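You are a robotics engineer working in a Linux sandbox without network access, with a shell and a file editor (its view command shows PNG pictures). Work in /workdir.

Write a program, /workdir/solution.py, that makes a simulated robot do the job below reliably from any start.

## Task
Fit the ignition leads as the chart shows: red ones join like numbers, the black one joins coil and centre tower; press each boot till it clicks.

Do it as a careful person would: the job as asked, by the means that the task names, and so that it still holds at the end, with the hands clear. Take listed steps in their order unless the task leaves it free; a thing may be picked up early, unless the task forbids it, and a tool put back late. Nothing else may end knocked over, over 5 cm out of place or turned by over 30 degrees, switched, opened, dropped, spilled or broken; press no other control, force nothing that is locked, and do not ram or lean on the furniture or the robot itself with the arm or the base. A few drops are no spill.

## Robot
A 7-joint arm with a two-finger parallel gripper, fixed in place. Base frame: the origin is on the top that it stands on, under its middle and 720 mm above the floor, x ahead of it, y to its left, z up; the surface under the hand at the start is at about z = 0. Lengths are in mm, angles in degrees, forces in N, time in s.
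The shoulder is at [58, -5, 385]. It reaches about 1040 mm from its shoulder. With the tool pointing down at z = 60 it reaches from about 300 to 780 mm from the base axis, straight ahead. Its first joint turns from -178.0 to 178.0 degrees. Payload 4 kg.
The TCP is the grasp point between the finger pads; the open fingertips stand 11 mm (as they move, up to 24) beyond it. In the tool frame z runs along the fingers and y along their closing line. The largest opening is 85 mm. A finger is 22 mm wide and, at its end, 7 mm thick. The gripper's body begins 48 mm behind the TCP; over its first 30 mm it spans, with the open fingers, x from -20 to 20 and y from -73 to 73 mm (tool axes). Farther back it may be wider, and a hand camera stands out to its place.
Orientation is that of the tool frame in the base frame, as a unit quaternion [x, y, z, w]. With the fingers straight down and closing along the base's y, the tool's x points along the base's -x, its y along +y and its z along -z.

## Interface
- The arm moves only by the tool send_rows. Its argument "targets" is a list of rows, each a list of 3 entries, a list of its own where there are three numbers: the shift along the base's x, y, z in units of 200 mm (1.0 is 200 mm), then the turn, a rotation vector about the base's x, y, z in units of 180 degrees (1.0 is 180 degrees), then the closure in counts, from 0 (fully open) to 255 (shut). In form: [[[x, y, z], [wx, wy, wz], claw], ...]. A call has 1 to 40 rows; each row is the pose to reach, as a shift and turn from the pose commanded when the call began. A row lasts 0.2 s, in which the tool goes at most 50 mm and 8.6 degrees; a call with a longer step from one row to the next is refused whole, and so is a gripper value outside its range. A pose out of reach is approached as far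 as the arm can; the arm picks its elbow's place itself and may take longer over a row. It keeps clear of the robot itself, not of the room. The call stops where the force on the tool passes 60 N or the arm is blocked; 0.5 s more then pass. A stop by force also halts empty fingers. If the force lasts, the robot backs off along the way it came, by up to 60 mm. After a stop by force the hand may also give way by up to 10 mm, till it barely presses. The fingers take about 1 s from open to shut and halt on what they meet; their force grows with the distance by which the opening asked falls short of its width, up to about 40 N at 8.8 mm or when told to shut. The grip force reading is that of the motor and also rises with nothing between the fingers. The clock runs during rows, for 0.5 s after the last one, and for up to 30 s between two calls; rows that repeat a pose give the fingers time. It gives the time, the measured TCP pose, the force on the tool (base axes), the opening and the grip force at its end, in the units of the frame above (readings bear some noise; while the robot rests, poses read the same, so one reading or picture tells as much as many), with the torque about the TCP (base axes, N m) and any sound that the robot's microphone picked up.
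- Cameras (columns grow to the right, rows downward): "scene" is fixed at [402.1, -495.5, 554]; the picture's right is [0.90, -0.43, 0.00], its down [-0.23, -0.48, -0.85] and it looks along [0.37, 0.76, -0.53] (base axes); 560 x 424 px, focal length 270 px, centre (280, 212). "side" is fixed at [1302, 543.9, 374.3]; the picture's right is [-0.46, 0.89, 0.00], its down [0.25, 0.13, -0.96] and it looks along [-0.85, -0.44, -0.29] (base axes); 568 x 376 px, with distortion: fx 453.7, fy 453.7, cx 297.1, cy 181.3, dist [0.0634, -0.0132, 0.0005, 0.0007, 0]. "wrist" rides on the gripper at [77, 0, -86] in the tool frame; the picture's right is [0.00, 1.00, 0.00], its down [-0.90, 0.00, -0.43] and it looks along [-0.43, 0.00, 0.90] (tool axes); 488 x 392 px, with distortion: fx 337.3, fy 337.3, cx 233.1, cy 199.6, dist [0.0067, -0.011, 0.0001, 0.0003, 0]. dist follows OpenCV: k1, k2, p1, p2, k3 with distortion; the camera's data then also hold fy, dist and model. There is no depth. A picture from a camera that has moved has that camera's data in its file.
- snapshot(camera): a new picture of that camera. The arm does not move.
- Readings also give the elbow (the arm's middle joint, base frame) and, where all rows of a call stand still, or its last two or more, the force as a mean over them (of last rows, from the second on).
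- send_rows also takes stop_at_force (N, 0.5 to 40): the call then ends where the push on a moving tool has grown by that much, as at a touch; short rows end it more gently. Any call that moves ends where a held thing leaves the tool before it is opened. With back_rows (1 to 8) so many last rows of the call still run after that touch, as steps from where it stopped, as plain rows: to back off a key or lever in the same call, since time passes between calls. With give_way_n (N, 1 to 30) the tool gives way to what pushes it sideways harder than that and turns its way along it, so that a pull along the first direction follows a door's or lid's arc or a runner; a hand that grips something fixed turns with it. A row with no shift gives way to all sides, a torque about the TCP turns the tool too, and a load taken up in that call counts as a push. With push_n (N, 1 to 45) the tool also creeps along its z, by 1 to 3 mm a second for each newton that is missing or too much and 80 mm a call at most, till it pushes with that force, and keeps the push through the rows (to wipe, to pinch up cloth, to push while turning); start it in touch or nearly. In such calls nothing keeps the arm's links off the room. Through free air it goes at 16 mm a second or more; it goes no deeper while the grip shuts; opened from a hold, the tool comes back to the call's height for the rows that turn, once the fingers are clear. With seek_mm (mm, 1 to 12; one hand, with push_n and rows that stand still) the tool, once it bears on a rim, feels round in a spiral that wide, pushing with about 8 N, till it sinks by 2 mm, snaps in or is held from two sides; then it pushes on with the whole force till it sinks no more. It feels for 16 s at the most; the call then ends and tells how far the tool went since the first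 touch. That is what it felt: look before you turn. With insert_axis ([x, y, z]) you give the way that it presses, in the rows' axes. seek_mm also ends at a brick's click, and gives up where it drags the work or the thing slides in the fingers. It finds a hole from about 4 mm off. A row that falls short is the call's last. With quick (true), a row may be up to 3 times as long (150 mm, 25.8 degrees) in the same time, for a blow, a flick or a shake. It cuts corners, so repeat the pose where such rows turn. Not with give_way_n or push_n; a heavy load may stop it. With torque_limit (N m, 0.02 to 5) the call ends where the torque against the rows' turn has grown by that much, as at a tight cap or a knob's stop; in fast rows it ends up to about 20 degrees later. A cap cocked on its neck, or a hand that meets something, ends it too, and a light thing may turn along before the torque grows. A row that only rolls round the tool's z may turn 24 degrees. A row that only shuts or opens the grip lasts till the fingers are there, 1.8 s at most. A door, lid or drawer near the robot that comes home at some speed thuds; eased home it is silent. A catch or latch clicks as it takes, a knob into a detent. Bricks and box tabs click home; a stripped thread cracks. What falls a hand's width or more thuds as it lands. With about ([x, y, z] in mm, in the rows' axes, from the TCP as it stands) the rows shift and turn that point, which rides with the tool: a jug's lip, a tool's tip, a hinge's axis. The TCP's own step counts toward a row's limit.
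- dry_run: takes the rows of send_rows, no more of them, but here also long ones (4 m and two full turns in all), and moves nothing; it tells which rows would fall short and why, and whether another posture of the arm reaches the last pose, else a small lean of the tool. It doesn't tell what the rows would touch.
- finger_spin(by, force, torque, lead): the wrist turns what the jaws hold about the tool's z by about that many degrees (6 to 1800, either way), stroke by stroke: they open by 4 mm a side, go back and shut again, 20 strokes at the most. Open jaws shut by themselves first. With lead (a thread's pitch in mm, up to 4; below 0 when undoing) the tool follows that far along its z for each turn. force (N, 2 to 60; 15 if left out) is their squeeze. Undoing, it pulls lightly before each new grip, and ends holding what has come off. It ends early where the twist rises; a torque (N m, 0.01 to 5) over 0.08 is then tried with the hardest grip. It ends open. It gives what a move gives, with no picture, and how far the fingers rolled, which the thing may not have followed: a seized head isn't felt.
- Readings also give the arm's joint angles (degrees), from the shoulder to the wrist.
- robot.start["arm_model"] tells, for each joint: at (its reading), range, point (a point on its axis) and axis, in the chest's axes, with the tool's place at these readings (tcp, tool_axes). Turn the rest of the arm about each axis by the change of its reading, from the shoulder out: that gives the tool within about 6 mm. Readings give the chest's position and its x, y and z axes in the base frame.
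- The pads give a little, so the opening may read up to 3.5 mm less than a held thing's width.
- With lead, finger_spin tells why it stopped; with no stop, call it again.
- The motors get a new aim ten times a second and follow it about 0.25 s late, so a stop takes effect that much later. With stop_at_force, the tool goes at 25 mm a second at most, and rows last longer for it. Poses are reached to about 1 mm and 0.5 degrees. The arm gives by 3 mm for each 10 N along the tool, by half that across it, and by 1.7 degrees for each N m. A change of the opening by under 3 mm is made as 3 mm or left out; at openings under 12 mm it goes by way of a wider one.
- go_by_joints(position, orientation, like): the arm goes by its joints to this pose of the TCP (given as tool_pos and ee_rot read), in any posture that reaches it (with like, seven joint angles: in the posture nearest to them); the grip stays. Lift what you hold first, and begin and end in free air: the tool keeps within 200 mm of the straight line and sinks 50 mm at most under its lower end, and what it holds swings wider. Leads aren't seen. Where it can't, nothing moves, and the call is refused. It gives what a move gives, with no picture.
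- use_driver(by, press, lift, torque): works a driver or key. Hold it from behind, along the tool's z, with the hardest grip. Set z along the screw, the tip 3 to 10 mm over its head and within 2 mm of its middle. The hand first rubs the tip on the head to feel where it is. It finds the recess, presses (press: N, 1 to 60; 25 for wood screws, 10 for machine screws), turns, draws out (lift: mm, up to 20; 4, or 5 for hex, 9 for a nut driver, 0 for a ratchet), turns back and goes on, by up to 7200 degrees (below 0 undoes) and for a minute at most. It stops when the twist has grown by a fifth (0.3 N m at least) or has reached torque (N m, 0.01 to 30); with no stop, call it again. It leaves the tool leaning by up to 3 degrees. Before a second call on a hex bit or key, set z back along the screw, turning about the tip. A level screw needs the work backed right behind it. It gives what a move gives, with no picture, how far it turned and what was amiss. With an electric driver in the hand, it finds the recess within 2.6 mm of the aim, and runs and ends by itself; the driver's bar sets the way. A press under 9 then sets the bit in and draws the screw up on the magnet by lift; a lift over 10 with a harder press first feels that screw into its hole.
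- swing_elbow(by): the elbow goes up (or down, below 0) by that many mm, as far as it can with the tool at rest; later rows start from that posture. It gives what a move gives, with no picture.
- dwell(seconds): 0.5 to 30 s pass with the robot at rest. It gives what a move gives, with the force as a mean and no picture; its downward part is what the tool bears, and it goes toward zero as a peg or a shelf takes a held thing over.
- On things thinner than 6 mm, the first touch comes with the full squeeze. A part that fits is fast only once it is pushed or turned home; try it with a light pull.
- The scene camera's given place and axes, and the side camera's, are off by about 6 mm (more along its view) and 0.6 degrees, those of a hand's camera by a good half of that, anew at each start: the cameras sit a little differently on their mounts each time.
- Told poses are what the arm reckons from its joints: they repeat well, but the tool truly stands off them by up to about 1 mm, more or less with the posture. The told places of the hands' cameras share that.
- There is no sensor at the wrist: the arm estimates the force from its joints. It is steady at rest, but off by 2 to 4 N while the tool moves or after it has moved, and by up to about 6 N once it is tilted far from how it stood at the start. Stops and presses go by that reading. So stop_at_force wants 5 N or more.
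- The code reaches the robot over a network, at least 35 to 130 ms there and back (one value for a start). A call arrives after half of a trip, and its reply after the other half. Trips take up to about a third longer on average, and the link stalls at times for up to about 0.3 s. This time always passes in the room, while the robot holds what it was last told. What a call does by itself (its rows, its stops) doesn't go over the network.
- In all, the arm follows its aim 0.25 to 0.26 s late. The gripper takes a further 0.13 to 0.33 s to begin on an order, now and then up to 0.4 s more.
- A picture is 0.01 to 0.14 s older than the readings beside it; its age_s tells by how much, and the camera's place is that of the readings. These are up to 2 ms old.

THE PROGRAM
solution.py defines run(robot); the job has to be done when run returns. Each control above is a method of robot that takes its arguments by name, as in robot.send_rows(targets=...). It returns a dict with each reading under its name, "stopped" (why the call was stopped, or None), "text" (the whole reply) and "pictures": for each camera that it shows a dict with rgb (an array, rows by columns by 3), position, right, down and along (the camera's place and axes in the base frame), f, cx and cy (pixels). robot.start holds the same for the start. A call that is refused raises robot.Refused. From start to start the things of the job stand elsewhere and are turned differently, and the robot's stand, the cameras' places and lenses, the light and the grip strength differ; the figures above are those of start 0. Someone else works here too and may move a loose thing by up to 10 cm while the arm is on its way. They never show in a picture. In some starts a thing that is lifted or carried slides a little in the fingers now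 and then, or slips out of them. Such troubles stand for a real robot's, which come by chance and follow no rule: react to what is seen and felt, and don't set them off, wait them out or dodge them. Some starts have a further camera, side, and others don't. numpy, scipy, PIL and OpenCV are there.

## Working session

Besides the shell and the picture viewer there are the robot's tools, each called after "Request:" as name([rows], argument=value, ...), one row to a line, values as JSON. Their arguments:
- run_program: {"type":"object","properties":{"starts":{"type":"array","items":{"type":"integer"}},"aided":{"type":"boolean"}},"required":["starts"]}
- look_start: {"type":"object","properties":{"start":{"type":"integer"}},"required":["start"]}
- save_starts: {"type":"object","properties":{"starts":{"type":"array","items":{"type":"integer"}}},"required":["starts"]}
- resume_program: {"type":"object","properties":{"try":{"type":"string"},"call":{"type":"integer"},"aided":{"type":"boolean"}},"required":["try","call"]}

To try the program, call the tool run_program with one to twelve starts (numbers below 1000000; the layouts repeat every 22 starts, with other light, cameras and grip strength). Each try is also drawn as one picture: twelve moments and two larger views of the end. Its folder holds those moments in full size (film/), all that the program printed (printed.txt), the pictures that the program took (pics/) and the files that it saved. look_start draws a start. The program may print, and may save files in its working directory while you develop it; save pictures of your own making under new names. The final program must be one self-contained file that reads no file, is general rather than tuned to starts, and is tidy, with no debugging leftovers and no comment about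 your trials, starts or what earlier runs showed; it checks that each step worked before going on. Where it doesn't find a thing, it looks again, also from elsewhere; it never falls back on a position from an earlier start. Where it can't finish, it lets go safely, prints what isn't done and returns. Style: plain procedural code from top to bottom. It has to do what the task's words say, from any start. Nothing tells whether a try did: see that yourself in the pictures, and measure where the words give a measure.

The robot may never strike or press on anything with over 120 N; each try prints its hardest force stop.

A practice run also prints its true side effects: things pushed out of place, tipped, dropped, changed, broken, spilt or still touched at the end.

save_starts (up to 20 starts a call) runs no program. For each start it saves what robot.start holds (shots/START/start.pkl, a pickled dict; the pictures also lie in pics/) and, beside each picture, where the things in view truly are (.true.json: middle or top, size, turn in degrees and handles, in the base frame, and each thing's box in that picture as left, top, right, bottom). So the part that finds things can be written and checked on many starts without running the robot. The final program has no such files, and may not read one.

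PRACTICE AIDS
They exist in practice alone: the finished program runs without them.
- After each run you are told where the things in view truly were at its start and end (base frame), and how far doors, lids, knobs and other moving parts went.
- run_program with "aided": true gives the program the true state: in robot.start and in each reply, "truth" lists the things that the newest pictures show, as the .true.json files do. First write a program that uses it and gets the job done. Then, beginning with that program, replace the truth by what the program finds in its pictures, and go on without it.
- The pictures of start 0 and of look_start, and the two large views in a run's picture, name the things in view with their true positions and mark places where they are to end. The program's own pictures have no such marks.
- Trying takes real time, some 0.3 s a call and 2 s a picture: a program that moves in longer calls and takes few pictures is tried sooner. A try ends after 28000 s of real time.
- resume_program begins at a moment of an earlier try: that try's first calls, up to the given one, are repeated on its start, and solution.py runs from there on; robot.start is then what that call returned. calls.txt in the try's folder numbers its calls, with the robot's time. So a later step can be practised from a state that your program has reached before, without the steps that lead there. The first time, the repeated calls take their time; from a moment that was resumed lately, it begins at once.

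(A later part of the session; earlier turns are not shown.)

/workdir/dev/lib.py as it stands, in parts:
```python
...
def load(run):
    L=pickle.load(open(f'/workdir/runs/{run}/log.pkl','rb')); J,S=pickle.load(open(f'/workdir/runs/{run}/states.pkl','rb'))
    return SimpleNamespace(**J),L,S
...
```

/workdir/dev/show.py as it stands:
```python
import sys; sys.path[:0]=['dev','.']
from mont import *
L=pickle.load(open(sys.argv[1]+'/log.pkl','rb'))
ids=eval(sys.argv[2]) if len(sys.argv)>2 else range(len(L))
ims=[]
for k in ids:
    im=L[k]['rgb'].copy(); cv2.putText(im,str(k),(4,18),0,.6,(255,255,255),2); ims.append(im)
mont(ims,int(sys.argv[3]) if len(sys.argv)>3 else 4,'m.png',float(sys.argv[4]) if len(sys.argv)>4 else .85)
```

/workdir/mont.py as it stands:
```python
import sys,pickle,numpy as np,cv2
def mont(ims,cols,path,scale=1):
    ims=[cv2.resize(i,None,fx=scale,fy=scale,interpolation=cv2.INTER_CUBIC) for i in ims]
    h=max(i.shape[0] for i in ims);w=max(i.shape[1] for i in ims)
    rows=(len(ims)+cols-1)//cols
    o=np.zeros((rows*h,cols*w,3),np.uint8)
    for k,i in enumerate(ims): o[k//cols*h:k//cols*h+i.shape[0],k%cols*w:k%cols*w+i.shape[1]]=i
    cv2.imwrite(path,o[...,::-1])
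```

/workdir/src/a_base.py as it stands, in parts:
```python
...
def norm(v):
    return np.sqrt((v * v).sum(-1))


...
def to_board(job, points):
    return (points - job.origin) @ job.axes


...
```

```bash
cd /workdir && for s in 1 4 20; do echo "== $s"; cat runs/014_start$s/printed.txt | tail -20; tail -12 runs/014_start$s/dev.txt; ls runs/014_start$s; tail -3 runs/014_start$s/calls.txt; done
```

```text
== 1
        red 5  0.95 [-400. -142.    8.] z0.00 |  0.94 [ 154. -151.    8.] z0.00
        black 40  0.88 [ 237. -100.    8.] z0.00 |  0.87 [-126. -101.    8.] z0.00
 324.6 plan_fit [pic 48, cpu 0.6] centre tower mouth [ 237. -100.    8.] slant 25 roll -0 depth 6.5 open 30 head 80 trail -45 long 1 grasp 17.5 cost 34.4
 341.7 look_closely [pic 50, cpu 0.2] True score 0.89 moved [0.8 0.6 0. ] open 30 err [-0.8  0.5  0.5] tilt 90 true 90
 346.5 take [pic 50, cpu 0.0] True w 16.8 miss [-0.3 -0.  -0.3] held [17.3 -0.  29.7] 25.2
 364.0   above [pic 51]  w 16.8 true-model centre [-1.5  0.1 -1.7] tilt 1
 374.8 press [pic 51, cpu 0.0] home 3.1:0,0,0 7.3:0,0,0 10.4:1,0,3 13.8:0,-1,4 15.5:-1,1,10 16.9:0,0,15 21.0:0,0,15*
 396.5 read_scene [pic 55, cpu 2.3] scene 6 high 1198
        red 6  0.94 [ 155. -150.    8.] z0.00 |  0.94 [-399. -142.    8.] z0.00
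        red 8  0.93 [-268. -180.    8.] z0.00 |  0.93 [ 284. -193.    8.] z0.00
        black -100 centre tower 0.80 [  0.   0. 102.] z-1.00
 396.5 plan_fit [pic 55, cpu 0.0] None
calls.txt
dev.txt
film
film.png
pics
printed.txt
solution.py
261 407.6 s snapshot
262 410.2 s send_rows
263 413.3 s go_by_joints
== 4
        black 15  0.91 [-104.  -90.    8.] z0.00 |  0.89 [ 257. -118.    8.] z0.00
 278.2 plan_fit [pic 41, cpu 0.6] centre tower mouth [-104.  -90.    8.] slant 35 roll 12 depth 4.5 open 30 head 80 trail -45 long 0 grasp 7.1 cost 18.8
 290.5 look_closely [pic 43, cpu 0.2] True score 0.93 moved [ 0.5 -0.2 -0. ] open 23 err [-0.8 -0.1  0.5] tilt 90 true 90
 296.2 take [pic 43, cpu 0.0] True w 17.6 miss [ 0.4  0.4 -0.6] held [10.5 -0.  33.5] 35.2
 310.7   above [pic 44]  w 16.8 true-model centre [-0.1  0.3  0.3] tilt 3
 319.8 press [pic 44, cpu 0.0] home 3.6:0,0,0 7.2:0,0,0 9.4:0,0,4 12.8:0,1,4 14.5:0,1,10 19.1:0,1,10*
 339.7 read_scene [pic 48, cpu 2.1] scene 5 high 1786
        red 3  0.94 [-322. -218.    8.] z0.00 |  0.92 [ 222. -213.    8.] z0.00
        red 12  0.91 [  27. -239.    8.] z0.00 |  0.91 [-512. -128.    8.] z0.00
        black -100 centre tower 0.80 [  0.   0. 102.] z-1.00
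 339.7 plan_fit [pic 48, cpu 0.0] None
 348.9   ! stopped in row 4: the arm was blocked (upper arm on something outside); the commanded pose is now the measured one [] [ 2.3 -2.6 -2.4] [ 17.9 -35.   25.1 131.   22.8  72.8  44.2] [206.6  44.2 384.4]
calls.txt
dev.txt
film
film.png
pics
printed.txt
solution.py
236 349.0 s snapshot
237 351.6 s send_rows
238 354.4 s go_by_joints
== 20
 461.0 plan_fit [pic 72, cpu 0.0] None
 473.5 read_scene [pic 75, cpu 3.2] scene 10 high 2638
        red -100 plug 3 0.80 [-196.   -0.   75.] z-1.00
        red -4  0.95 [  52. -177.    8.] z0.00 |  0.95 [-499. -133.    8.] z0.00
        black -344 centre tower 0.80 [  0.   0. 102.] z-1.00 |  0.77 [-217.  -17.   99.] z-0.83
 473.5 plan_fit [pic 75, cpu 0.0] None
 485.5 read_scene [pic 79, cpu 2.5] scene 11 high 2879
        red -100 plug 3 0.80 [-196.   -0.   75.] z-1.00
        red 103  0.95 [  52. -176.    8.] z0.00 |  0.60 [-466. -133.   36.] z0.98
        red 152  0.97 [-500. -133.    8.] z0.00 |  0.42 [  -1. -175.    8.] z0.00
        black -355 centre tower 0.80 [  0.   0. 102.] z-1.00 |  0.82 [-217.  -16.  100.] z-0.81
 485.5 plan_fit [pic 79, cpu 0.0] None
calls.txt
dev.txt
film
film.png
pics
printed.txt
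solution.py
329 494.2 s snapshot
330 496.4 s send_rows
331 498.5 s go_by_joints
```

```bash
cd /workdir && for s in 6 10 12 15; do echo "== $s"; grep -v "^        red" runs/014_start$s/dev.txt | grep -A14 -m1 "plan_fit.*centre tower" | cut -c1-220; done
```

```text
== 6
 280.1 plan_fit [pic 42, cpu 0.4] centre tower mouth [234. -98.   8.] slant 25 roll 0 depth 6.5 open 30 head 60 trail -60 long 0 grasp 2.1 cost 6.9
 294.6 look_closely [pic 44, cpu 0.2] True score 0.94 moved [ 0.  -1.2  0. ] open 30 err [-0.1  0.7  0.5] tilt 90 true 90
 299.3 take [pic 44, cpu 0.0] True w 16.8 miss [ 0.1  0.2 -0.6] held [17.1 -0.  29.2] 25.2
 316.4   above [pic 45]  w 16.8 true-model centre [0.  0.8 0.2] tilt 1
 326.9 press [pic 45, cpu 0.0] home 2.9:0,0,0 6.6:0,0,1 8.8:0,-2,5 12.1:-1,-2,4 13.7:-1,-2,9 14.8:-1,-3,14 19.1:0,-2,13*
 359.9 read_scene [pic 49, cpu 5.4] scene 5 high 3908
        black -100 centre tower 0.80 [  0.   0. 102.] z-1.00
 359.9 plan_fit [pic 49, cpu 0.0] None
 377.6 read_scene [pic 52, cpu 7.4] scene 6 high 23227
        black -100 centre tower 0.80 [  0.   0. 102.] z-1.00
 377.6 plan_fit [pic 52, cpu 0.0] None
 395.3 read_scene [pic 56, cpu 4.1] scene 7 high 3625
        black -100 centre tower 0.80 [  0.   0. 102.] z-1.00
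 395.3 plan_fit [pic 56, cpu 0.0] None
 411.1 read_scene [pic 59, cpu 6.9] scene 8 high 15033
== 10
 288.7 plan_fit [pic 42, cpu 0.6] centre tower mouth [-170.  -85.    8.] slant 25 roll -0 depth 6.5 open 30 head 60 trail -45 long 0 grasp 14.4 cost 20.3
 303.8 look_closely [pic 44, cpu 0.2] True score 0.70 moved [ 0.5 -0.6  0. ] open 30 err [-1.6  1.2 -0.5] tilt 90 true 92
 308.7 take [pic 44, cpu 0.0] True w 16.8 miss [ 0.7 -0.2  0.3] held [15.2  0.  29.7] 25.1
 325.3   above [pic 45]  w 16.8 true-model centre [ 0.9 -0.2 -1.5] tilt 1
 336.3 press [pic 45, cpu 0.0] home 2.6:0,1,0 5.3:0,3,3 8.6:0,4,3 12.4:-1,1,4 13.5:-1,1,9 15.2:-2,0,15 18.8:-3,0,14*
 360.6 read_scene [pic 49, cpu 3.0] scene 5 high 3338
        black -100 centre tower 0.80 [  0.   0. 102.] z-1.00
 360.6 plan_fit [pic 49, cpu 0.0] None
 375.1 read_scene [pic 52, cpu 6.4] scene 6 high 21840
        black -100 centre tower 0.80 [  0.   0. 102.] z-1.00
 375.1 plan_fit [pic 52, cpu 0.0] None
 391.1 read_scene [pic 56, cpu 3.0] scene 7 high 2689
        black -100 centre tower 0.80 [  0.   0. 102.] z-1.00
 391.1 plan_fit [pic 56, cpu 0.0] None
 406.2 read_scene [pic 59, cpu 4.9] scene 8 high 10439
== 12
 267.2 plan_fit [pic 41, cpu 0.4] centre tower mouth [-160.  -45.   12.] slant 35 roll 24 depth 4.5 open 30 head 60 trail -60 long 0 grasp 47.6 cost 53.4
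 279.9 read_scene [pic 44, cpu 3.6] scene 5 high 1374
        black 120  0.75 [200. -72.   8.] z0.00 |  0.55 [-160.  -46.   12.] z-0.03
 279.9 plan_fit [pic 44, cpu 0.5] centre tower mouth [-160.  -46.   12.] slant 25 roll 24 depth 4.5 open 30 head 70 trail -45 long 0 grasp 37.0 cost 51.4
 296.4 look_closely [pic 47, cpu 0.3] True score 0.73 moved [1.2 2.3 5.1] open 30 err [-0.7 -0.6 -1.6] tilt 87 true 92
 302.9 take [pic 47, cpu 0.0] True w 17.9 miss [-0.2 -4.5 -0.5] held [14.   0.  30.4] 25.1
 319.6   above [pic 48]  w 17.9 true-model centre [ 1.9 -0.2 -3.2] tilt 1
 324.4 press [pic 48, cpu 0.0] beside -1.2:0,2,8 -0.8:-1,2,17
 325.5   above [pic 49]  w 17.9 true-model centre [ 1.4  0.5 -3.4] tilt 1
 334.8 press [pic 49, cpu 0.0] home 3.0:-2,-2,2 5.7:-3,-2,4 9.6:-5,-3,7 12.7:-4,-2,7 14.6:-3,0,13 18.6:-4,0,12*
 355.3 read_scene [pic 53, cpu 2.3] scene 6 high 1566
        black -100 centre tower 0.80 [  0.   0. 102.] z-1.00
 355.3 plan_fit [pic 53, cpu 0.0] None
 370.4 read_scene [pic 56, cpu 12.8] scene 7 high 24353
        black -100 centre tower 0.80 [  0.   0. 102.] z-1.00
== 15
 283.8 plan_fit [pic 42, cpu 0.4] centre tower mouth [ 192. -149.    8.] slant 25 roll 12 depth 4.5 open 23 head 60 trail -45 long 0 grasp 8.5 cost 8.9
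 296.8 look_closely [pic 44, cpu 0.2] True score 0.79 moved [-0.8  0.5  0. ] open 23 err [-1.  -0.1  0.5] tilt 90 true 90
 301.5 take [pic 44, cpu 0.0] True w 17.6 miss [ 1.2 -0.3 -0.7] held [13.7  0.  29.9] 25.1
 319.1   above [pic 45]  w 17.3 true-model centre [-0.6  0.   1.6] tilt 2
 330.3 press [pic 45, cpu 0.0] home 3.8:0,0,0 7.6:0,-1,1 9.3:0,-1,3 12.4:0,-1,5 13.9:-1,-2,11 15.3:-1,-2,16 18.9:0,-2,16*
 343.7   ! None ['out of reach, approached as far as the arm can: row 7 (row 7: joint 5, 6 at its end (1 is at the shoulder); short by 8.0 mm and 3.0 degrees)'] [1.  0.3 1.2] [  47.1   52.5   33.5   29.5  174.5 -116.9   
 344.8   ! None ['out of reach, approached as far as the arm can: row 1 (row 1: joint 5, 6 at its end (1 is at the shoulder); short by 17.0 mm and 2.0 degrees)'] [1.3 0.2 1.2] [  49.6   50.4   34.5   31.9  175.5 -116.9  
 349.1 read_scene [pic 49, cpu 3.9] scene 5 high 15888
        black -157 centre tower 0.80 [  0.   0. 102.] z-1.00 |  0.57 [126.   9.  96.] z-0.99
 349.1 plan_fit [pic 49, cpu 0.9] coil mouth [126.   9.  96.] slant 55 roll 1 depth 6.5 open 30 head 80 trail 180 long 0 grasp 46.6 cost 98.1
 378.5 read_scene [pic 52, cpu 7.0] scene 6 high 11889
        black -350 centre tower 0.80 [  0.   0. 102.] z-1.00 |  0.83 [196. 118.  61.] z-0.83
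 378.5 plan_fit [pic 52, cpu 0.4] coil mouth [196. 118.  61.] slant 55 roll -29 depth 4.5 open 30 head 60 trail 180 long 0 grasp 744.2 cost 1041.2
 395.4 read_scene [pic 56, cpu 2.8] scene 7 high 3877
        black -100 centre tower 0.80 [  0.   0. 102.] z-1.00
```

View /workdir/runs/014_start20/film.png

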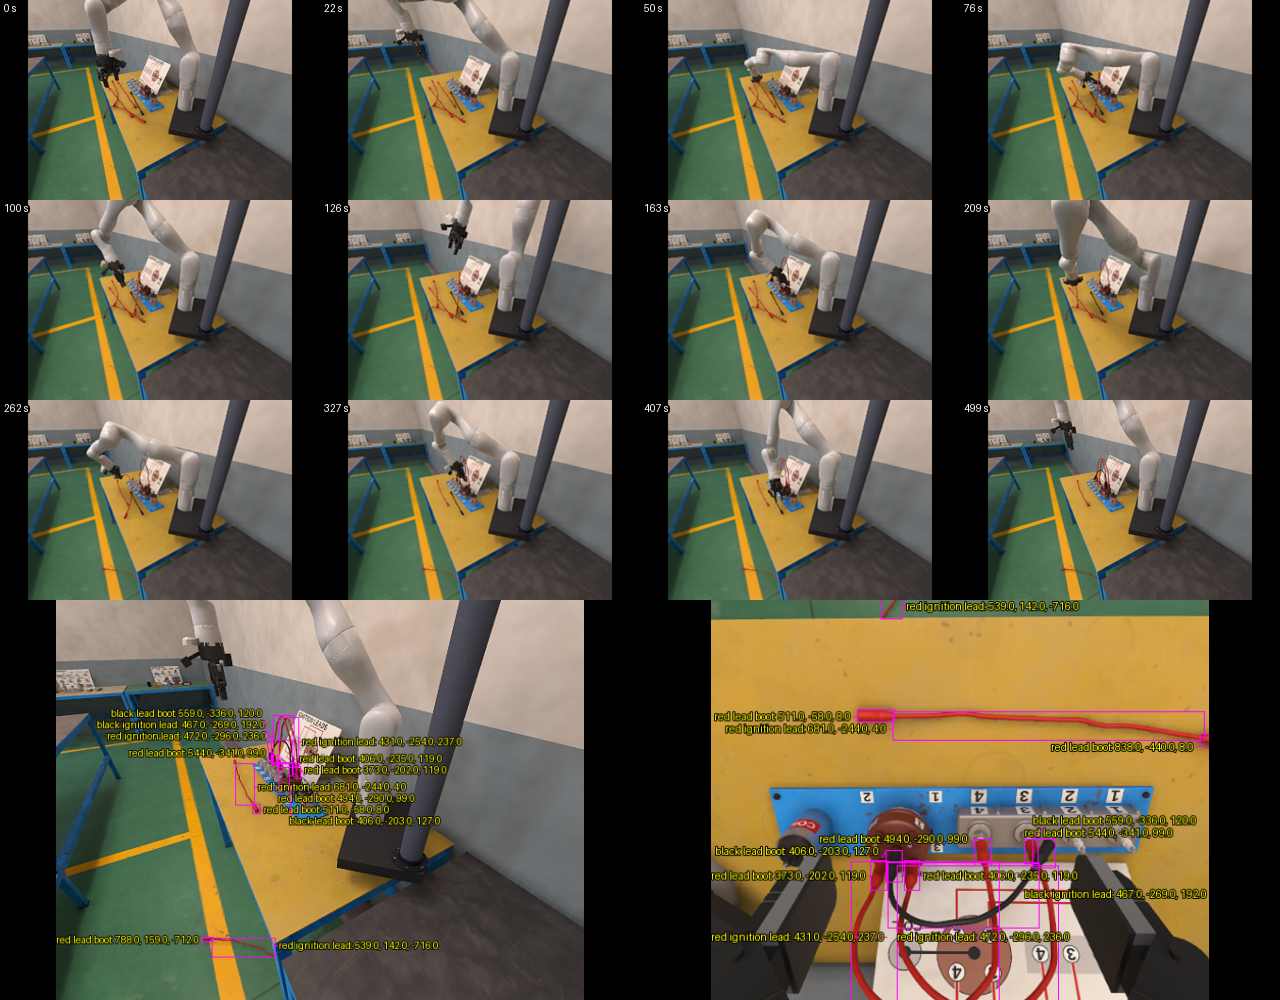

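```bash
cd /workdir && cut -c1-220 runs/014_start20/dev.txt | head -60; ls runs/014_start20/pics | head -8; ls runs/014_start20/film
```

```text
  22.1 calibrate [pic 6, cpu 0.4] True [ 406.1 -202.2    0. ] 134.85 [-2.   1.6 -2.1 -3.7  5.2  2.5]
  31.7 read_scene [pic 10, cpu 3.7] scene 0 high 1045
        red 1  0.94 [-449. -139.    8.] z0.00 |  0.93 [ 104. -136.    8.] z0.00
        red 10  0.92 [-513. -187.   10.] z0.02 |  0.88 [  25. -279.   25.] z0.05
        red 24  0.95 [-351. -250.    8.] z0.00 |  0.75 [ 200. -196.    8.] z0.00
        red 286  0.94 [ 291. -143.    8.] z0.00
        black 9  0.92 [ 212. -122.    8.] z0.00 |  0.90 [-150.  -91.    8.] z0.00
  31.7 plan_fit [pic 10, cpu 0.6] plug 4 mouth [-449. -139.    8.] slant 35 roll 12 depth 4.5 open 30 head 90 trail -30 long 0 grasp 9.0 cost 15.3
  45.4 look_closely [pic 12, cpu 0.2] True score 0.98 moved [0.  1.5 0. ] open 30 err [-0.5 -0.1  0.5] tilt 90 true 90
  50.3 take [pic 12, cpu 0.0] True w 17.7 miss [ 0.3 -0.1 -0.3] held [10.5 -0.  33.2] 35.0
  62.2   above [pic 13]  w 17.7 true-model centre [0.8 0.  0.4] tilt 1
  73.6 press [pic 13, cpu 0.0] home 3.1:0,0,-2 6.8:0,0,-1 8.6:-1,0,5 12.4:0,1,5 13.3:-1,1,11 14.9:0,3,12 19.9:0,2,14*
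  94.9 read_scene [pic 17, cpu 2.9] scene 1 high 1337
        red -318 plug 4 0.80 [-124.   -0.   75.] z-1.00 |  0.68 [ 179. -173.    6.] z-0.77
        red 7  0.94 [-513. -187.   11.] z0.03 |  0.88 [  25. -279.   24.] z0.05
        red 23  0.96 [-351. -250.    8.] z0.00 |  0.74 [ 200. -196.    8.] z0.00
        red 287  0.93 [ 291. -143.    8.] z0.00
        black 9  0.92 [-150.  -90.    8.] z0.00 |  0.91 [ 212. -122.    8.] z0.00
  94.9 plan_fit [pic 17, cpu 0.2] tower 4 mouth [ 179. -173.    6.] slant 55 roll -28 depth 6.5 open 30 head 60 trail -171 long 0 grasp 15.9 cost 21.1
 109.3 look_closely [pic 20, cpu 0.3] True score 0.73 moved [-1.9  0.2 -1. ] open 30 err [-0.  -0.5 -0.1] tilt 38 true 38
 114.6 take [pic 20, cpu 0.0] False w 0.0 miss [-0.1  0.1  0.5] held [ 4.5 -0.  36.3] 55.3
 118.2 put_back [pic 20, cpu 0.0] 
 131.8 read_scene [pic 24, cpu 3.2] scene 2 high 1234
        red -355 plug 4 0.80 [-124.   -0.   75.] z-1.00 |  0.92 [ 181. -157.    5.] z-0.80
        red -15  0.97 [-511. -173.   11.] z0.05 |  0.97 [  33. -260.    8.] z0.00
        red 12  0.97 [-349. -250.    8.] z0.00 |  0.80 [ 203. -200.    8.] z0.00
        red 192  0.69 [ 283. -138.   16.] z0.90 |  0.50 [-162. -220.    8.] z0.00
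        black 7  0.94 [-150.  -90.    8.] z0.00 |  0.91 [ 212. -122.    8.] z0.00
 131.8 plan_fit [pic 24, cpu 0.2] tower 4 mouth [ 181. -157.    5.] slant 45 roll -7 depth 6.5 open 30 head 50 trail -171 long 0 grasp 7.1 cost 15.9
 145.8 look_closely [pic 27, cpu 0.3] True score 0.94 moved [-1.7  0.4 -0.4] open 23 err [ 0.1 -0.5  0.2] tilt 36 true 36
 152.0 take [pic 27, cpu 0.0] True w 17.7 miss [-0.1  0.1 -0.7] held [ 9.2 -0.  34.7] 44.8
 160.2   above [pic 28]  w 17.7 true-model centre [ 0.1  0.4 -0.4] tilt 0
 170.0 press [pic 28, cpu 0.0] home 3.5:0,0,-1 7.5:-1,0,0 9.6:-1,0,4 13.1:0,1,5 14.3:0,0,11 19.2:0,0,10*
 190.1 read_scene [pic 32, cpu 2.9] scene 3 high 1539
        red -10  0.96 [  33. -260.    8.] z0.00 |  0.96 [-513. -173.    8.] z0.00
        red 12  0.98 [-349. -250.    8.] z0.00 |  0.79 [ 203. -200.    8.] z0.00
        red 151  0.95 [ 292. -136.    8.] z0.00 |  0.51 [-161. -220.    1.] z-0.10
        black -1  0.95 [-150.  -90.    8.] z0.00 |  0.93 [ 212. -122.    8.] z0.00
 190.1 plan_fit [pic 32, cpu 0.5] plug 3 mouth [-161. -220.    1.] slant 35 roll 0 depth 4.5 open 30 head 100 trail -15 long 0 grasp 17.9 cost 18.5
 200.5 read_scene [pic 35, cpu 4.6] scene 4 high 1234
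        red -11  0.96 [-513. -173.    8.] z0.00 |  0.96 [  34. -260.    8.] z0.00
        red 14  0.97 [-349. -250.    8.] z0.00 |  0.79 [ 203. -201.    8.] z0.00
        red 145  0.95 [ 292. -136.    8.] z0.00 |  0.56 [-161. -220.    8.] z0.00
        black 5  0.94 [-149.  -90.    8.] z0.00 |  0.92 [ 212. -122.    8.] z0.00
 200.5 plan_fit [pic 35, cpu 0.5] plug 3 mouth [-161. -220.    8.] slant 45 roll 0 depth 6.5 open 30 head 100 trail -15 long 0 grasp 5.8 cost 6.4
 218.3 look_closely [pic 38, cpu 0.3] False score 0.56 moved [0. 0. 0.] open 30 err [100.   84.    0.5] tilt 90 true 90
 221.1 put_back [pic 38, cpu 0.0] 
 235.5 read_scene [pic 42, cpu 3.3] scene 5 high 1501
        red -8  0.96 [-511. -173.   11.] z0.02 |  0.94 [  33. -260.    8.] z0.00
        red 15  0.95 [-349. -250.    8.] z0.00 |  0.81 [ 203. -200.    8.] z0.00
        red 197  0.69 [ 283. -138.   15.] z0.90 |  0.50 [-160. -220.    1.] z-0.08
        black 2  0.94 [ 212. -122.    8.] z0.00 |  0.92 [-150.  -91.    8.] z0.00
 235.5 plan_fit [pic 42, cpu 0.5] plug 3 mouth [-349. -250.    8.] slant 35 roll 0 depth 6.5 open 30 head 100 trail -26 long 0 grasp 26.1 cost 29.8
 251.7 look_closely [pic 45, cpu 0.3] True score 0.91 moved [-0.6  1.2  0. ] open 30 err [ 0.1 -0.8  0.5] tilt 90 true 90
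 256.6 take [pic 45, cpu 0.0] True w 16.7 miss [-0.1  0.2 -0.1] held [13.2 -0.  31.6] 34.8
 262.4   ! None ['heard: thud, thud'] [ 2.3  2.5 -0.3] [ 8.5 72.5 46.4 52.9 -7.9 64.1 30.7] [-237.4 -144.9  146.3]
 266.8   above [pic 46]  w 16.3 true-model centre [-0.3 -0.3  0.7] tilt 0
 278.0 press [pic 46, cpu 0.0] home 3.7:1,0,0 6.6:1,-1,0 9.1:1,2,5 12.9:0,0,3 14.2:0,2,9 15.1:-1,2,13 20.5:-2,2,13*
 299.1 read_scene [pic 50, cpu 2.5] scene 6 high 1513
        red -368 plug 3 0.80 [-196.   -0.   75.] z-1.00 |  0.97 [ 115. -205.    6.] z-0.66
000_scene.json
000_scene.png
000_side.json
000_side.png
000_wrist.json
000_wrist.png
005_wrist.json
005_wrist.png
00_0s.png
01_22s.png
02_50s.png
03_76s.png
04_100s.png
05_126s.png
06_163s.png
07_209s.png
08_262s.png
09_327s.png
10_407s.png
11_499s.png
```

```bash
cd /workdir && for s in 0 2 7 11 19 20; do echo "== $s"; grep -v "^        red" runs/014_start$s/dev.txt | grep -A16 -m1 "plan_fit.*\(centre tower\|coil\)" | grep -v "above\|take\|read_scene" | cut -c1-200; done; cat dev/t11.py
```

```text
== 0
 280.6 plan_fit [pic 42, cpu 0.4] centre tower mouth [ 198. -124.    8.] slant 25 roll 0 depth 6.5 open 30 head 60 trail -45 long 0 grasp 2.0 cost 2.4
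 296.0 look_closely [pic 45, cpu 0.3] True score 0.89 moved [0.2 0.4 0. ] open 30 err [-0.4  0.2  0.5] tilt 90 true 90
 327.9 press [pic 46, cpu 0.0] home 3.0:0,0,0 6.3:0,2,2 8.5:0,2,6 11.6:0,1,7 12.6:0,0,11 17.6:0,0,10*
        black -135 centre tower 0.80 [  0.   0. 102.] z-1.00 |  0.47 [117. -10. 136.] z0.78
 371.5 plan_fit [pic 50, cpu 0.4] coil mouth [117. -10. 136.] slant 25 roll 37 depth 4.5 open 30 head 70 trail 180 long 0 grasp 673.5 cost 992.7
        black -352 centre tower 0.80 [  0.   0. 102.] z-1.00 |  0.86 [217.  56.  69.] z-0.82
 385.4 plan_fit [pic 53, cpu 0.3] coil mouth [217.  56.  69.] slant 55 roll 14 depth 6.5 open 30 head 40 trail 180 long 0 grasp 4.6 cost 19.1
 399.6 look_closely [pic 55, cpu 0.2] True score 0.92 moved [ 0.9 -0.3 -2. ] open 30 err [-0.6 -1.2 -2.3] tilt 36 true 36
 429.6 press [pic 56, cpu 0.0] home 1.7:0,1,3 4.3:0,2,5 7.3:0,3,5 10.4:0,4,5 13.7:0,4,6 14.9:-3,1,12 19.6:-1,1,11*
 436.8   ! None ['heard: pop'] [-0.2 -0.7 -0.5] [ 12.1  40.8 -13.1  86.8 -35.   42.2 -92.2] [ 82.2 -53.5 265.5]
 449.9 has_come_off [pic 60, cpu 0.0] centre tower
== 2
 435.1 plan_fit [pic 61, cpu 0.7] coil mouth [-141. -100.    8.] slant 15 roll 0 depth 6.5 open 30 head 60 trail -60 long 0 grasp 6.1 cost 45.7
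        black 26  0.90 [-141. -100.    8.] z0.00 |  0.88 [222. -94.   8.] z0.00
 449.1 plan_fit [pic 64, cpu 0.6] centre tower mouth [222. -94.   8.] slant 55 roll -12 depth 4.5 open 30 head 90 trail -160 long 0 grasp 6.3 cost 13.4
 465.2 look_closely [pic 67, cpu 0.3] True score 0.93 moved [-0.3  1.1 -0. ] open 30 err [1.2 0.  0.5] tilt 90 true 90
 496.7 press [pic 68, cpu 0.0] home 2.7:0,1,0 5.6:-1,0,2 8.8:-2,0,5 12.4:-3,1,7 13.9:-2,1,12 18.4:-2,0,10*
        black -347 centre tower 0.80 [  0.   0. 102.] z-1.00 |  0.78 [-224.  -12.  113.] z-0.75
 516.3 plan_fit [pic 72, cpu 0.3] coil mouth [-224.  -12.  113.] slant 35 roll 29 depth 6.5 open 30 head 50 trail 180 long 0 grasp 1.7 cost 16.7
 531.1 look_closely [pic 75, cpu 0.3] True score 0.91 moved [ 0.3  0.3 -1.5] open 30 err [ 0.9 -0.4  0.1] tilt 38 true 38
 553.3 press [pic 76, cpu 0.0] home 2.6:0,1,0 6.6:-1,0,2 9.5:-3,0,4 13.7:-2,0,3 15.2:0,1,12 19.8:-1,0,10*
 575.9 plan_fit [pic 80, cpu 0.4] plug 2 mouth [-334.  -62.   14.] slant 35 roll 12 depth 6.5 open 30 head 100 trail -31 long 0 grasp 1.6 cost 8.8
== 7
 292.6 plan_fit [pic 43, cpu 0.6] centre tower mouth [-148. -101.    8.] slant 25 roll -12 depth 4.5 open 30 head 110 trail -160 long 0 grasp 16.5 cost 29.8
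 306.3 look_closely [pic 45, cpu 0.2] True score 0.88 moved [1.  0.2 0. ] open 30 err [-0.9 -0.6  0.5] tilt 90 true 90
 339.8 press [pic 46, cpu 0.0] home 3.0:0,-1,0 7.0:-1,0,0 8.9:-1,1,4 12.6:0,1,3 14.2:0,2,9 18.6:1,0,11*
        black -358 centre tower 0.80 [  0.   0. 102.] z-1.00 |  0.84 [-223.  -10.  115.] z-0.78
 373.3 plan_fit [pic 50, cpu 0.2] coil mouth [-223.  -10.  115.] slant 25 roll 36 depth 6.5 open 30 head 110 trail 180 long 0 grasp 3.3 cost 6.0
 388.7 look_closely [pic 53, cpu 0.3] True score 0.93 moved [-0.1  0.5 -2. ] open 26 err [-0.4 -0.3 -0.9] tilt 36 true 37
 397.9 put_back [pic 53, cpu 0.0] 
        black -343 centre tower 0.80 [  0.   0. 102.] z-1.00 |  0.77 [-235.   -9.   82.] z-0.76
 413.2 plan_fit [pic 57, cpu 0.3] coil mouth [-235.   -9.   82.] slant 55 roll 15 depth 6.5 open 30 head 50 trail 180 long 0 grasp 1.7 cost 5.9
 427.9 look_closely [pic 60, cpu 1.1] True score 0.83 moved [-1.1  0.1 -0.9] open 30 err [-0.9 -0.3 -1.1] tilt 40 true 40
== 11
 292.5 plan_fit [pic 42, cpu 1.0] centre tower mouth [209. -90.   8.] slant 55 roll -12 depth 4.5 open 30 head 80 trail -160 long 0 grasp 11.5 cost 24.2
 308.3 look_closely [pic 45, cpu 0.3] True score 0.91 moved [ 0.1 -0.8  0. ] open 30 err [ 0.4 -0.8  0.5] tilt 90 true 90
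 340.8 press [pic 46, cpu 0.0] home 2.5:-1,0,1 7.0:-2,0,1 9.1:-2,-1,5 12.5:0,-1,6 14.0:-2,-1,10 14.9:-2,-1,14 19.4:-1,-3,14*
        black -339 centre tower 0.80 [  0.   0. 102.] z-1.00 |  0.72 [-232.  -12.   86.] z-0.72
 362.2 plan_fit [pic 50, cpu 0.4] coil mouth [-232.  -12.   86.] slant 45 roll 24 depth 6.5 open 30 head 40 trail 180 long 0 grasp 3.1 cost 17.6
 377.8 look_closely [pic 53, cpu 0.3] True score 0.82 moved [ 1.5 -0.6  1. ] open 30 err [ 1.8 -0.3 -0.6] tilt 43 true 42
 402.3 press [pic 54, cpu 0.0] home 2.8:0,1,1 6.2:-3,0,1 8.7:-3,-1,5 12.6:-2,-1,7 13.3:-3,-3,9 14.3:-4,-4,13 15.2:-2,-4,17 19.2:-2,-3,17*
 423.1 plan_fit [pic 58, cpu 0.4] plug 2 mouth [-255. -266.    8.] slant 25 roll -0 depth 6.5 open 30 head 50 trail -21 long 0 grasp 2.0 cost 4.9
 439.5 look_closely [pic 61, cpu 0.3] True score 0.92 moved [1.8 0.6 0. ] open 30 err [1.  0.7 0.5] tilt 90 true 90
== 19
 296.5 plan_fit [pic 41, cpu 0.7] centre tower mouth [-214. -101.    8.] slant 25 roll 0 depth 6.5 open 30 head 90 trail -160 long 0 grasp 2.1 cost 16.5
 309.1 look_closely [pic 43, cpu 0.2] True score 0.90 moved [ 0.1  1.  -0. ] open 26 err [-1.3  0.2  0.5] tilt 90 true 90
 344.0 press [pic 44, cpu 0.0] home 3.5:0,0,0 7.3:0,2,2 9.2:1,3,4 12.8:0,2,5 14.3:0,2,11 19.0:0,2,11*
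        black -357 centre tower 0.80 [  0.   0. 102.] z-1.00 |  0.84 [-221.  -13.  114.] z-0.79
 380.0 plan_fit [pic 48, cpu 0.3] coil mouth [-221.  -13.  114.] slant 45 roll 27 depth 6.5 open 30 head 60 trail 180 long 0 grasp 0.8 cost 20.2
 395.0 look_closely [pic 51, cpu 0.3] True score 0.86 moved [-0.7  0.3 -2.3] open 23 err [-0.5 -0.3  0.5] tilt 36 true 37
 418.1 press [pic 52, cpu 0.0] home 3.0:0,0,0 6.7:0,1,3 9.4:0,2,5 12.9:0,1,7 14.7:0,2,15 19.0:0,0,12*
 441.6 plan_fit [pic 56, cpu 0.4] plug 2 mouth [-223. -190.    8.] slant 35 roll 0 depth 6.5 open 30 head 100 trail -24 long 0 grasp 1.0 cost 3.2
 457.1 look_closely [pic 59, cpu 0.3] True score 0.92 moved [0.3 1.3 0. ] open 30 err [-0.6 -0.1  0.5] tilt 90 true 90
== 20
 356.8 plan_fit [pic 58, cpu 0.5] centre tower mouth [-150.  -91.    8.] slant 25 roll 0 depth 6.5 open 30 head 110 trail -140 long 0 grasp 2.0 cost 2.4
 371.3 look_closely [pic 61, cpu 0.3] True score 0.85 moved [0.2 0.3 0. ] open 30 err [-0.1 -0.1  0.5] tilt 90 true 90
 377.9   ! stopped in row 6: the held thing left the tool; the commanded pose is now the measured one ['heard: thud'] [ 1.6  1.6 -2.5] [ -1.1  47.7  23.2 110.3 -35.7   4.2  -0.4] [-123.3  -93.1  110.2
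 381.5 put_back [pic 61, cpu 0.0] 
        black 1  0.93 [ 203. -120.    8.] z0.00 |  0.93 [-159.  -87.    8.] z0.00
 395.4 plan_fit [pic 65, cpu 2.9] centre tower mouth [ 203. -120.    8.] slant 25 roll -0 depth 6.5 open 30 head 110 trail -160 long 0 grasp 2.9 cost 7.7
 410.4 look_closely [pic 67, cpu 0.2] True score 0.89 moved [-0.6  0.2 -0. ] open 30 err [ 0.2 -0.2  0.5] tilt 90 true 90
 438.4 press [pic 68, cpu 0.0] home 3.0:0,0,0 6.8:0,-1,0 9.7:-1,0,6 12.4:0,1,5 14.5:0,0,10 18.5:0,0,12*
 461.0 has_come_off [pic 72, cpu 0.0] tower 3
        black -360 centre tower 0.80 [  0.   0. 102.] z-1.00 |  0.87 [-217.  -16.  100.] z-0.82
 461.0 plan_fit [pic 72, cpu 0.0] None
from lib import *
for run in ['012_start0','012_start9']+['013_start%d'%s for s in (1,3,4,5,7,8,11)]:
    L=pickle.load(open(f'runs/{run}/log.pkl','rb')); J,S=pickle.load(open(f'runs/{run}/states.pkl','rb')); job=SimpleNamespace(**J)
    print(run,[l.strip()[22:100] for l in open(f'runs/{run}/dev.txt') if 'plan_fit' in l and ('centre' in l or 'coil' in l)][-3:])
    last=None; out=[]
    for k,p in enumerate(L):
        for t in p['truth'] or []:
            if t['name']=='black lead boot':
                c=to_board(job,np.array(t['centre']))
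                if c[2]>50 and norm(c[:2])>100 and norm(c[:2]-(145,0))>20 and (last is None or norm(c-last)>4) and p['opening']>50:
                    out.append('t%d %s th%.0f tilt%d'%(p['t'],c.round(),np.degrees(np.arctan2(c[1],c[0])),t['tilt'])); last=c
    print('    ',' | '.join(out))
for run,cols in (('013_start3',None),):
    J,S=pickle.load(open(f'runs/{run}/states.pkl','rb')); job=SimpleNamespace(**J)
    for s in S:
        if s['kind']=='scene':
            for l in s['leads']:
                if l.ends[0].on:
                    c=to_board(job,l.cable)-np.r_[TERMINALS[l.ends[0].on][:2],0]
                    print(l.colour,l.ends[0].on,' '.join('%d,%d'%(norm(p[:2]),p[2]) for p in c[::3]), '|', ' '.join('%d'%np.degrees(np.arctan2(p[1],p[0])) for p in c[6::6]))
```

```bash
cd /workdir && python dev/show.py runs/014_start6 "[42,44,45,46,47,48,49,50,51,52]" 4 0.8; for s in 108 130; do python - <<EOF
import json
t=json.load(open('/workdir/shots/$s/pics/000_scene.true.json'))
t=t if isinstance(t,list) else t.get('things',t)
print([(x['name'][:3],x.get('centre')) for x in t])
EOF
done
```

```text
[('red', [553.0, 19.0, -9.0]), ('red', [739.0, -16.0, -137.0]), ('red', [324.0, 94.0, 8.0]), ('red', [721.0, -224.0, 8.0]), ('red', [885.0, -415.0, 8.0]), ('red', [594.0, -11.0, 24.0]), ('red', [616.0, -99.0, 4.0]), ('red', [811.0, -258.0, 8.0]), ('red', [422.0, 62.0, 8.0]), ('red', [625.0, -227.0, 4.0]), ('red', [804.0, -404.0, 8.0]), ('red', [446.0, -49.0, 8.0]), ('bla', [459.0, -105.0, 5.0]), ('bla', [560.0, -225.0, 8.0]), ('bla', [358.0, 16.0, 8.0]), ('lea', [405.0, -452.0, 133.0])]
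[('red', [553.0, 19.0, -9.0]), ('red', [739.0, -16.0, -137.0]), ('red', [324.0, 94.0, 8.0]), ('red', [721.0, -224.0, 8.0]), ('red', [885.0, -415.0, 8.0]), ('red', [594.0, -11.0, 24.0]), ('red', [616.0, -99.0, 4.0]), ('red', [811.0, -258.0, 8.0]), ('red', [422.0, 62.0, 8.0]), ('red', [625.0, -227.0, 4.0]), ('red', [804.0, -404.0, 8.0]), ('red', [446.0, -49.0, 8.0]), ('bla', [459.0, -105.0, 5.0]), ('bla', [560.0, -225.0, 8.0]), ('bla', [358.0, 16.0, 8.0]), ('lea', [405.0, -452.0, 133.0])]
```

View /workdir/m.png

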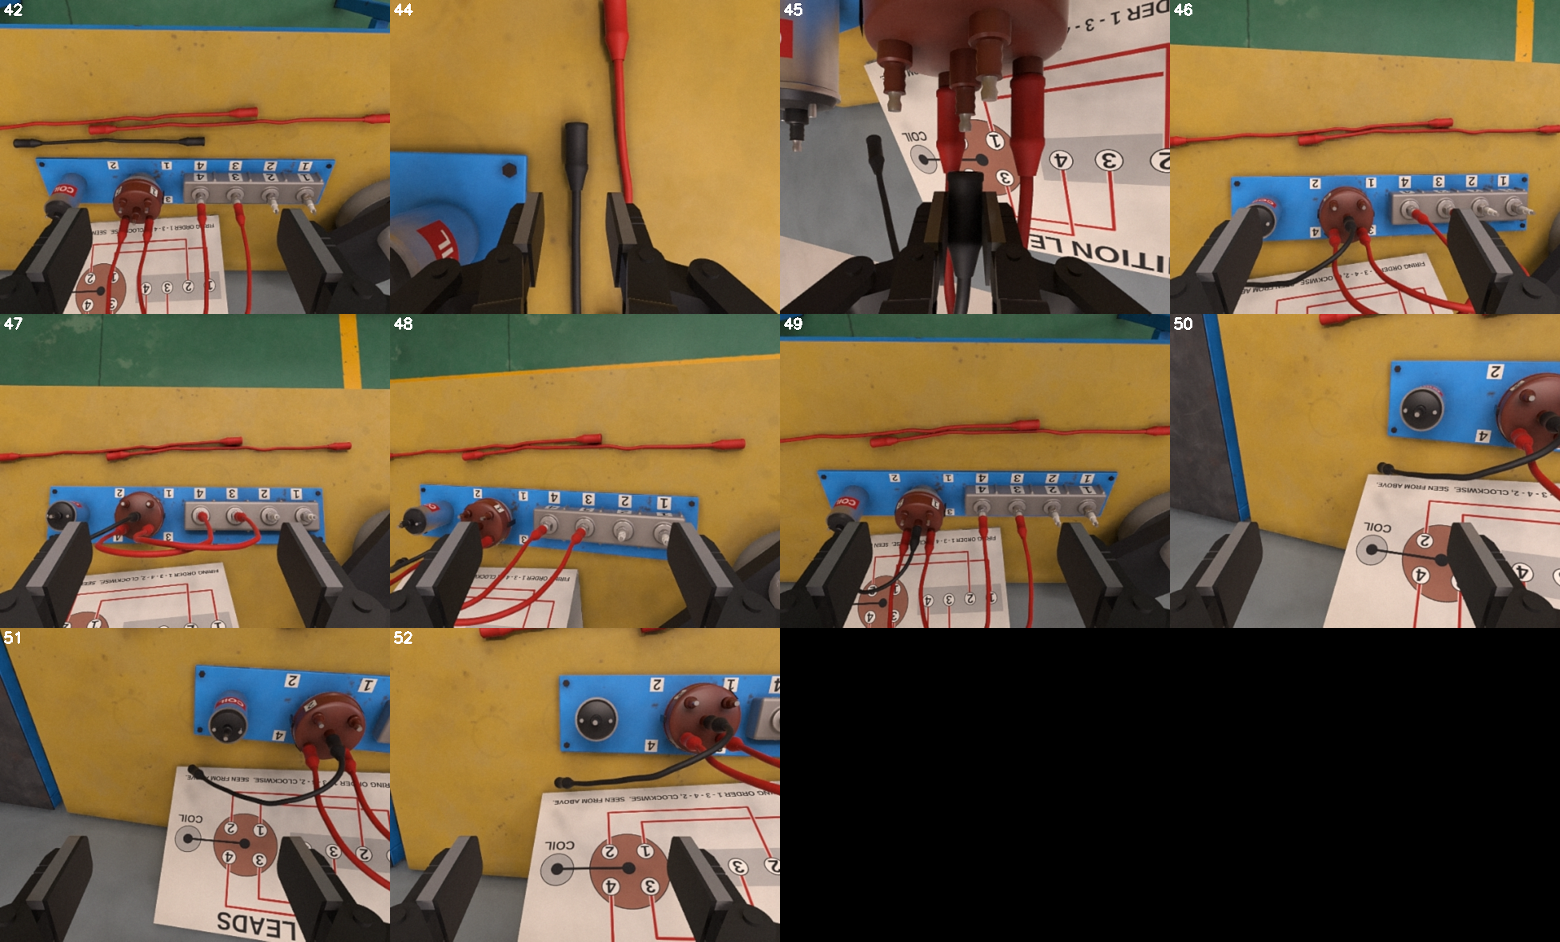

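```bash
cd /workdir && cat > dev/t11.py <<'EOF'
from lib import *
for run in sys.argv[1].split():
    try: job,L,S=load(run)
    except Exception as e: continue
    print(run,[l.strip()[30:130] for l in open(f'runs/{run}/dev.txt') if 'plan_fit' in l and ('centre' in l or 'coil' in l)][:1])
    last=None; out=[]
    for k,p in enumerate(L):
        for t in p['truth'] or []:
            if t['name']=='black lead boot':
                c=to_board(job,np.array(t['centre']))
                if c[2]>50 and norm(c[:2])>100 and norm(c[:2]-(145,0))>20 and (last is None or norm(c-last)>4):
                    out.append('p%d t%d %s th%.0f tilt%d'%(k,p['t'],c.round(),np.degrees(np.arctan2(c[1],c[0])),t['tilt'])); last=c
    print('    ',' | '.join(out))
EOF
python dev/t11.py "014_start0 014_start2 014_start6 014_start7 014_start10 014_start11 014_start12 014_start15 014_start19"; cut -c1-200 runs/014_start0/dev.txt | grep -v "^        red" | sed -n '/429.6 press/,$p' | head -30
```

```text
014_start0 ['4] centre tower mouth [ 198. -124.    8.] slant 25 roll 0 depth 6.5 open 30 head 60 trail -45 long 0']
     p46 t318 [198.  67. 126.] th19 tilt35 | p47 t364 [204.  52.  90.] th14 tilt36
014_start2 ['7] coil mouth [-141. -100.    8.] slant 15 roll 0 depth 6.5 open 30 head 60 trail -60 long 0 grasp 6']
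     p68 t486 [-208.  -10.  131.] th-177 tilt38
014_start6 ['4] centre tower mouth [234. -98.   8.] slant 25 roll 0 depth 6.5 open 30 head 60 trail -60 long 0 gr']
     p45 t316 [181. 109. 128.] th31 tilt36 | p46 t353 [187.  93.  88.] th26 tilt36
014_start7 ['6] centre tower mouth [-148. -101.    8.] slant 25 roll -12 depth 4.5 open 30 head 110 trail -160 lo']
     p46 t330 [-208.  -10.  134.] th-177 tilt37 | p54 t407 [-218.   -8.  101.] th-178 tilt40
014_start10 ['6] centre tower mouth [-170.  -85.    8.] slant 25 roll -0 depth 6.5 open 30 head 60 trail -45 long ']
     p45 t325 [183.  94. 127.] th27 tilt34 | p46 t353 [200.  66.  89.] th18 tilt35 | p113 t671 [202.  70. 101.] th19 tilt38 | p114 t697 [206.  41.  89.] th11 tilt35
014_start11 ['0] centre tower mouth [209. -90.   8.] slant 55 roll -12 depth 4.5 open 30 head 80 trail -160 long 0']
     p46 t330 [-209.  -10.  136.] th-177 tilt39 | p47 t355 [-216.  -11.  106.] th-177 tilt42
014_start12 ['4] centre tower mouth [-160.  -45.   12.] slant 35 roll 24 depth 4.5 open 30 head 60 trail -60 long ']
     p48 t319 [177. 109. 130.] th32 tilt35 | p49 t325 [186.  95. 118.] th27 tilt37 | p50 t349 [189.  99.  89.] th28 tilt36
014_start15 ['4] centre tower mouth [ 192. -149.    8.] slant 25 roll 12 depth 4.5 open 23 head 60 trail -45 long ']
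     p45 t319 [170. 132. 135.] th38 tilt37 | p46 t343 [185. 109.  83.] th31 tilt35 | p119 t730 [167. 138.  83.] th40 tilt35 | p120 t732 [184. 112.  84.] th31 tilt35
014_start19 ['7] centre tower mouth [-214. -101.    8.] slant 25 roll 0 depth 6.5 open 30 head 90 trail -160 long ']
     p44 t333 [-206.  -12.  131.] th-177 tilt37
 429.6 press [pic 56, cpu 0.0] home 1.7:0,1,3 4.3:0,2,5 7.3:0,3,5 10.4:0,4,5 13.7:0,4,6 14.9:-3,1,12 19.6:-1,1,11*
 436.8   ! None ['heard: pop'] [-0.2 -0.7 -0.5] [ 12.1  40.8 -13.1  86.8 -35.   42.2 -92.2] [ 82.2 -53.5 265.5]
 449.9 has_come_off [pic 60, cpu 0.0] centre tower
 449.9 read_scene [pic 60, cpu 3.9] scene 7 high 3971
        black -100 coil 0.80 [145.   0. 110.] z-1.00
 449.9 plan_fit [pic 60, cpu 0.0] None
 463.5 read_scene [pic 63, cpu 5.4] scene 8 high 7892
        black -349 coil 0.80 [145.   0. 110.] z-1.00 |  0.88 [-14.  32. 140.] z-0.89
 463.5 plan_fit [pic 63, cpu 0.2] centre tower mouth [-14.  32. 140.] slant 45 roll 23 depth 6.5 open 30 head 80 trail 0 long 0 grasp 5.4 cost 11.1
 479.5 look_closely [pic 66, cpu 0.3] True score 0.88 moved [ 1.2 -1.4  2.2] open 30 err [-0.5  0.1 -0.5] tilt 27 true 26
 484.4 take [pic 66, cpu 0.0] True w 17.7 miss [-0.6 -0.3 -1.5] held [ 9.  -0.  34.3] 44.9
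 490.6   above [pic 67]  w 16.9 true-model centre [-3.7  0.2  3.2] tilt 5
 495.4 press [pic 67, cpu 0.0] beside -0.8:0,-1,7 -0.6:0,-2,13
 496.6   above [pic 68]  w 16.9 true-model centre [-4.4  0.6  3.4] tilt 4
 501.3 press [pic 68, cpu 0.0] beside -0.6:0,0,6 -0.4:-1,0,12
 502.5   above [pic 69]  w 16.9 true-model centre [-4.1  0.6  3.8] tilt 2
 513.4 press [pic 69, cpu 0.0] home 2.4:0,0,0 5.7:1,-1,1 8.4:0,-3,4 10.8:1,-2,7 13.8:1,-1,8 15.2:0,-2,13 19.9:0,-2,13*
 533.3 read_scene [pic 73, cpu 3.2] scene 9 high 3803
 533.3 plan_fit [pic 73, cpu 0.4] plug 2 mouth [-260. -176.    8.] slant 35 roll -0 depth 6.5 open 30 head 60 trail -14 long 0 grasp 1.0 cost 6.5
 550.1 look_closely [pic 76, cpu 0.3] True score 0.92 moved [ 1.5  0.4 -0. ] open 30 err [0.3 0.2 0.5] tilt 90 true 90
 554.9 take [pic 76, cpu 0.0] True w 16.9 miss [ 0.2 -0.7  0.2] held [12.4  0.  31.4] 35.3
 564.4   above [pic 77]  w 16.4 true-model centre [-0.7  0.7 -0.3] tilt 0
 574.5 press [pic 77, cpu 0.0] home 3.4:0,0,0 7.3:3,1,2 10.1:3,0,5 13.5:2,0,5 15.1:1,-1,12 20.3:1,-1,10*
 595.6 read_scene [pic 81, cpu 2.3] scene 10 high 3969
 595.6 plan_fit [pic 81, cpu 0.2] tower 2 mouth [  73. -109.    5.] slant 45 roll -21 depth 6.5 open 30 head 90 trail 175 long 0 grasp 1.7 cost 6.8
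 610.1 look_closely [pic 84, cpu 0.3] True score 0.90 moved [-0.6  1.2 -0.1] open 26 err [-0.1 -0.3  0. ] tilt 37 true 38
 616.5 take [pic 84, cpu 0.0] True w 17.9 miss [-0.3 -0.6 -0.6] held [ 9.2  0.  35. ] 45.2
 623.3   above [pic 85]  w 18.5 true-model centre [ 0.4  0.5 -0.7] tilt 2
 634.3 press [pic 85, cpu 0.0] home 2.5:0,0,1 6.4:-1,2,2 9.3:-1,2,5 12.7:-1,2,6 13.8:-1,0,10 15.4:-2,0,15 19.6:-1,0,15*
 655.2 read_scene [pic 89, cpu 2.1] scene 11 high 4238
```

```bash
cd /workdir && cat dev/e5.py; grep -n " 29[0-9]\.[0-9] s\| 30[0-9]\.[0-9] s" runs/014_start6/calls.txt; head -1 runs/014_start6/dev.txt; ls runs/014_start6/pics | tail -3; cat runs/014_start6/pics/000_scene.json | head -c 600
```

```text
def grasp_frame(d,n,a,s):
    a=np.radians(a); z=np.sin(a)*d+np.cos(a)*n; x=s*(np.cos(a)*d-np.sin(a)*n)
    return np.c_[x,np.cross(z,x),z]
def tcp_from_mouth(M,d,n,a,g=19,deep=6.5):
    a=np.radians(a); c,s=np.cos(a),np.sin(a)
    cn=23*c+11*abs(s); cd=23*s-11*c*np.sign(s+1e-9)
    lo=cd-min(deep*abs(s)/c,99); hi=cd+min(deep*c/max(abs(s),1e-3),22/c-deep*abs(s)/c)
    return M-g*d-n*(cn-deep)-d*(lo+hi)/2
def run(robot):
    a=Arm(robot)
    ang=np.radians(45.5); u=np.array([np.cos(ang),np.sin(ang),0]); v=np.cross(UP,u); o=np.array([468.7,337.4,0])
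    T=lambda x,y,z:o+x*u+y*v+z*UP
    def boots():
        return [t for t in a.snap('side')['truth'] if 'boot' in t['name']]
    def fit(c,d,tip,h,al,s,off=0,seek=False):
        n=-UP; M=c+25*d
        R=grasp_frame(d,n,al,s); P=tcp_from_mouth(M,d,n,al,g=21)
        a.move(g=165,hold=2)
        a.jump(P+120*UP,R)
        a.move(P+10*UP); a.move(P,stop_at_force=8); a.snap()
        a.move(g=255,hold=3); a.snap()
        Mt=a.R.T@(M-np.array(a.o['tool_pos']))
        print('mouth in tool',Mt)
        a.move(P+170*UP); a.snap()
        R2=grasp_frame(-UP,h,al,s); P2=tip-R2@Mt+off*h
        a.move(P2+60*UP-100*h,R2,step=45,deg=8)
        a.move(P2+50*UP); a.move(P2+5*UP); a.snap(); print('P2',P2)
        if seek:
            a.move(P2-8*UP,stop_at_force=6)
            a.move(push_n=25,seek_mm=8,insert_axis=[0,0,-1],hold=3); print(a.o['text']); a.sync()
        else:
          for k in range(12):
            a.move(P2-(4*k+4)*UP,stop_at_force=30)
            if a.o['stopped'] or 'click' in a.o['text'] or a.o['contact_force'][2]>42: break
        a.snap()
        a.move(g=175,hold=3)
        a.move(a.P-70*a.R[:,2]); a.snap(); a.move(a.P-100*h+100*UP); a.snap('side'); a.snap('scene')
        print([(b['centre'],b['yaw'],b['tilt']) for b in boots()])
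    fit(np.array([719,276,8.3]),unit([349,364,0]),T(23.3,23.3,112),v,45,1)
    fit(np.array([802,319,8.3]),unit([343,369,0]),T(-125,0,92.5),v,30,1,off=-4)
    fit(np.array([765,420,8.3]),unit([338,375,0]),T(23.3,-23.3,112),v,20,1,off=0)
    a.save()
194:194 290.2 s send_rows
195:195 292.7 s send_rows
196:196 292.8 s snapshot
197:197 294.6 s send_rows
198:198 294.7 s snapshot
199:199 296.2 s send_rows
200:200 297.7 s send_rows
201:201 299.3 s send_rows
202:202 301.2 s send_rows
203:203 307.1 s send_rows
  26.6 calibrate [pic 6, cpu 0.5] True [470.  338.1   0. ] 44.99 [-0.3 -0.3 -1.7  2.6  8.1 -4.5]
562_wrist.png
564_wrist.json
564_wrist.png
{"position": [220.6, -495.1, 553.9], "right": [0.9935, -0.1137, 0.0], "down": [-0.063, -0.5504, -0.8325], "along": [0.0946, 0.8271, -0.554], "f": 263.5, "cx": 280.0, "cy": 212.0, "age_s": 0.05}
```

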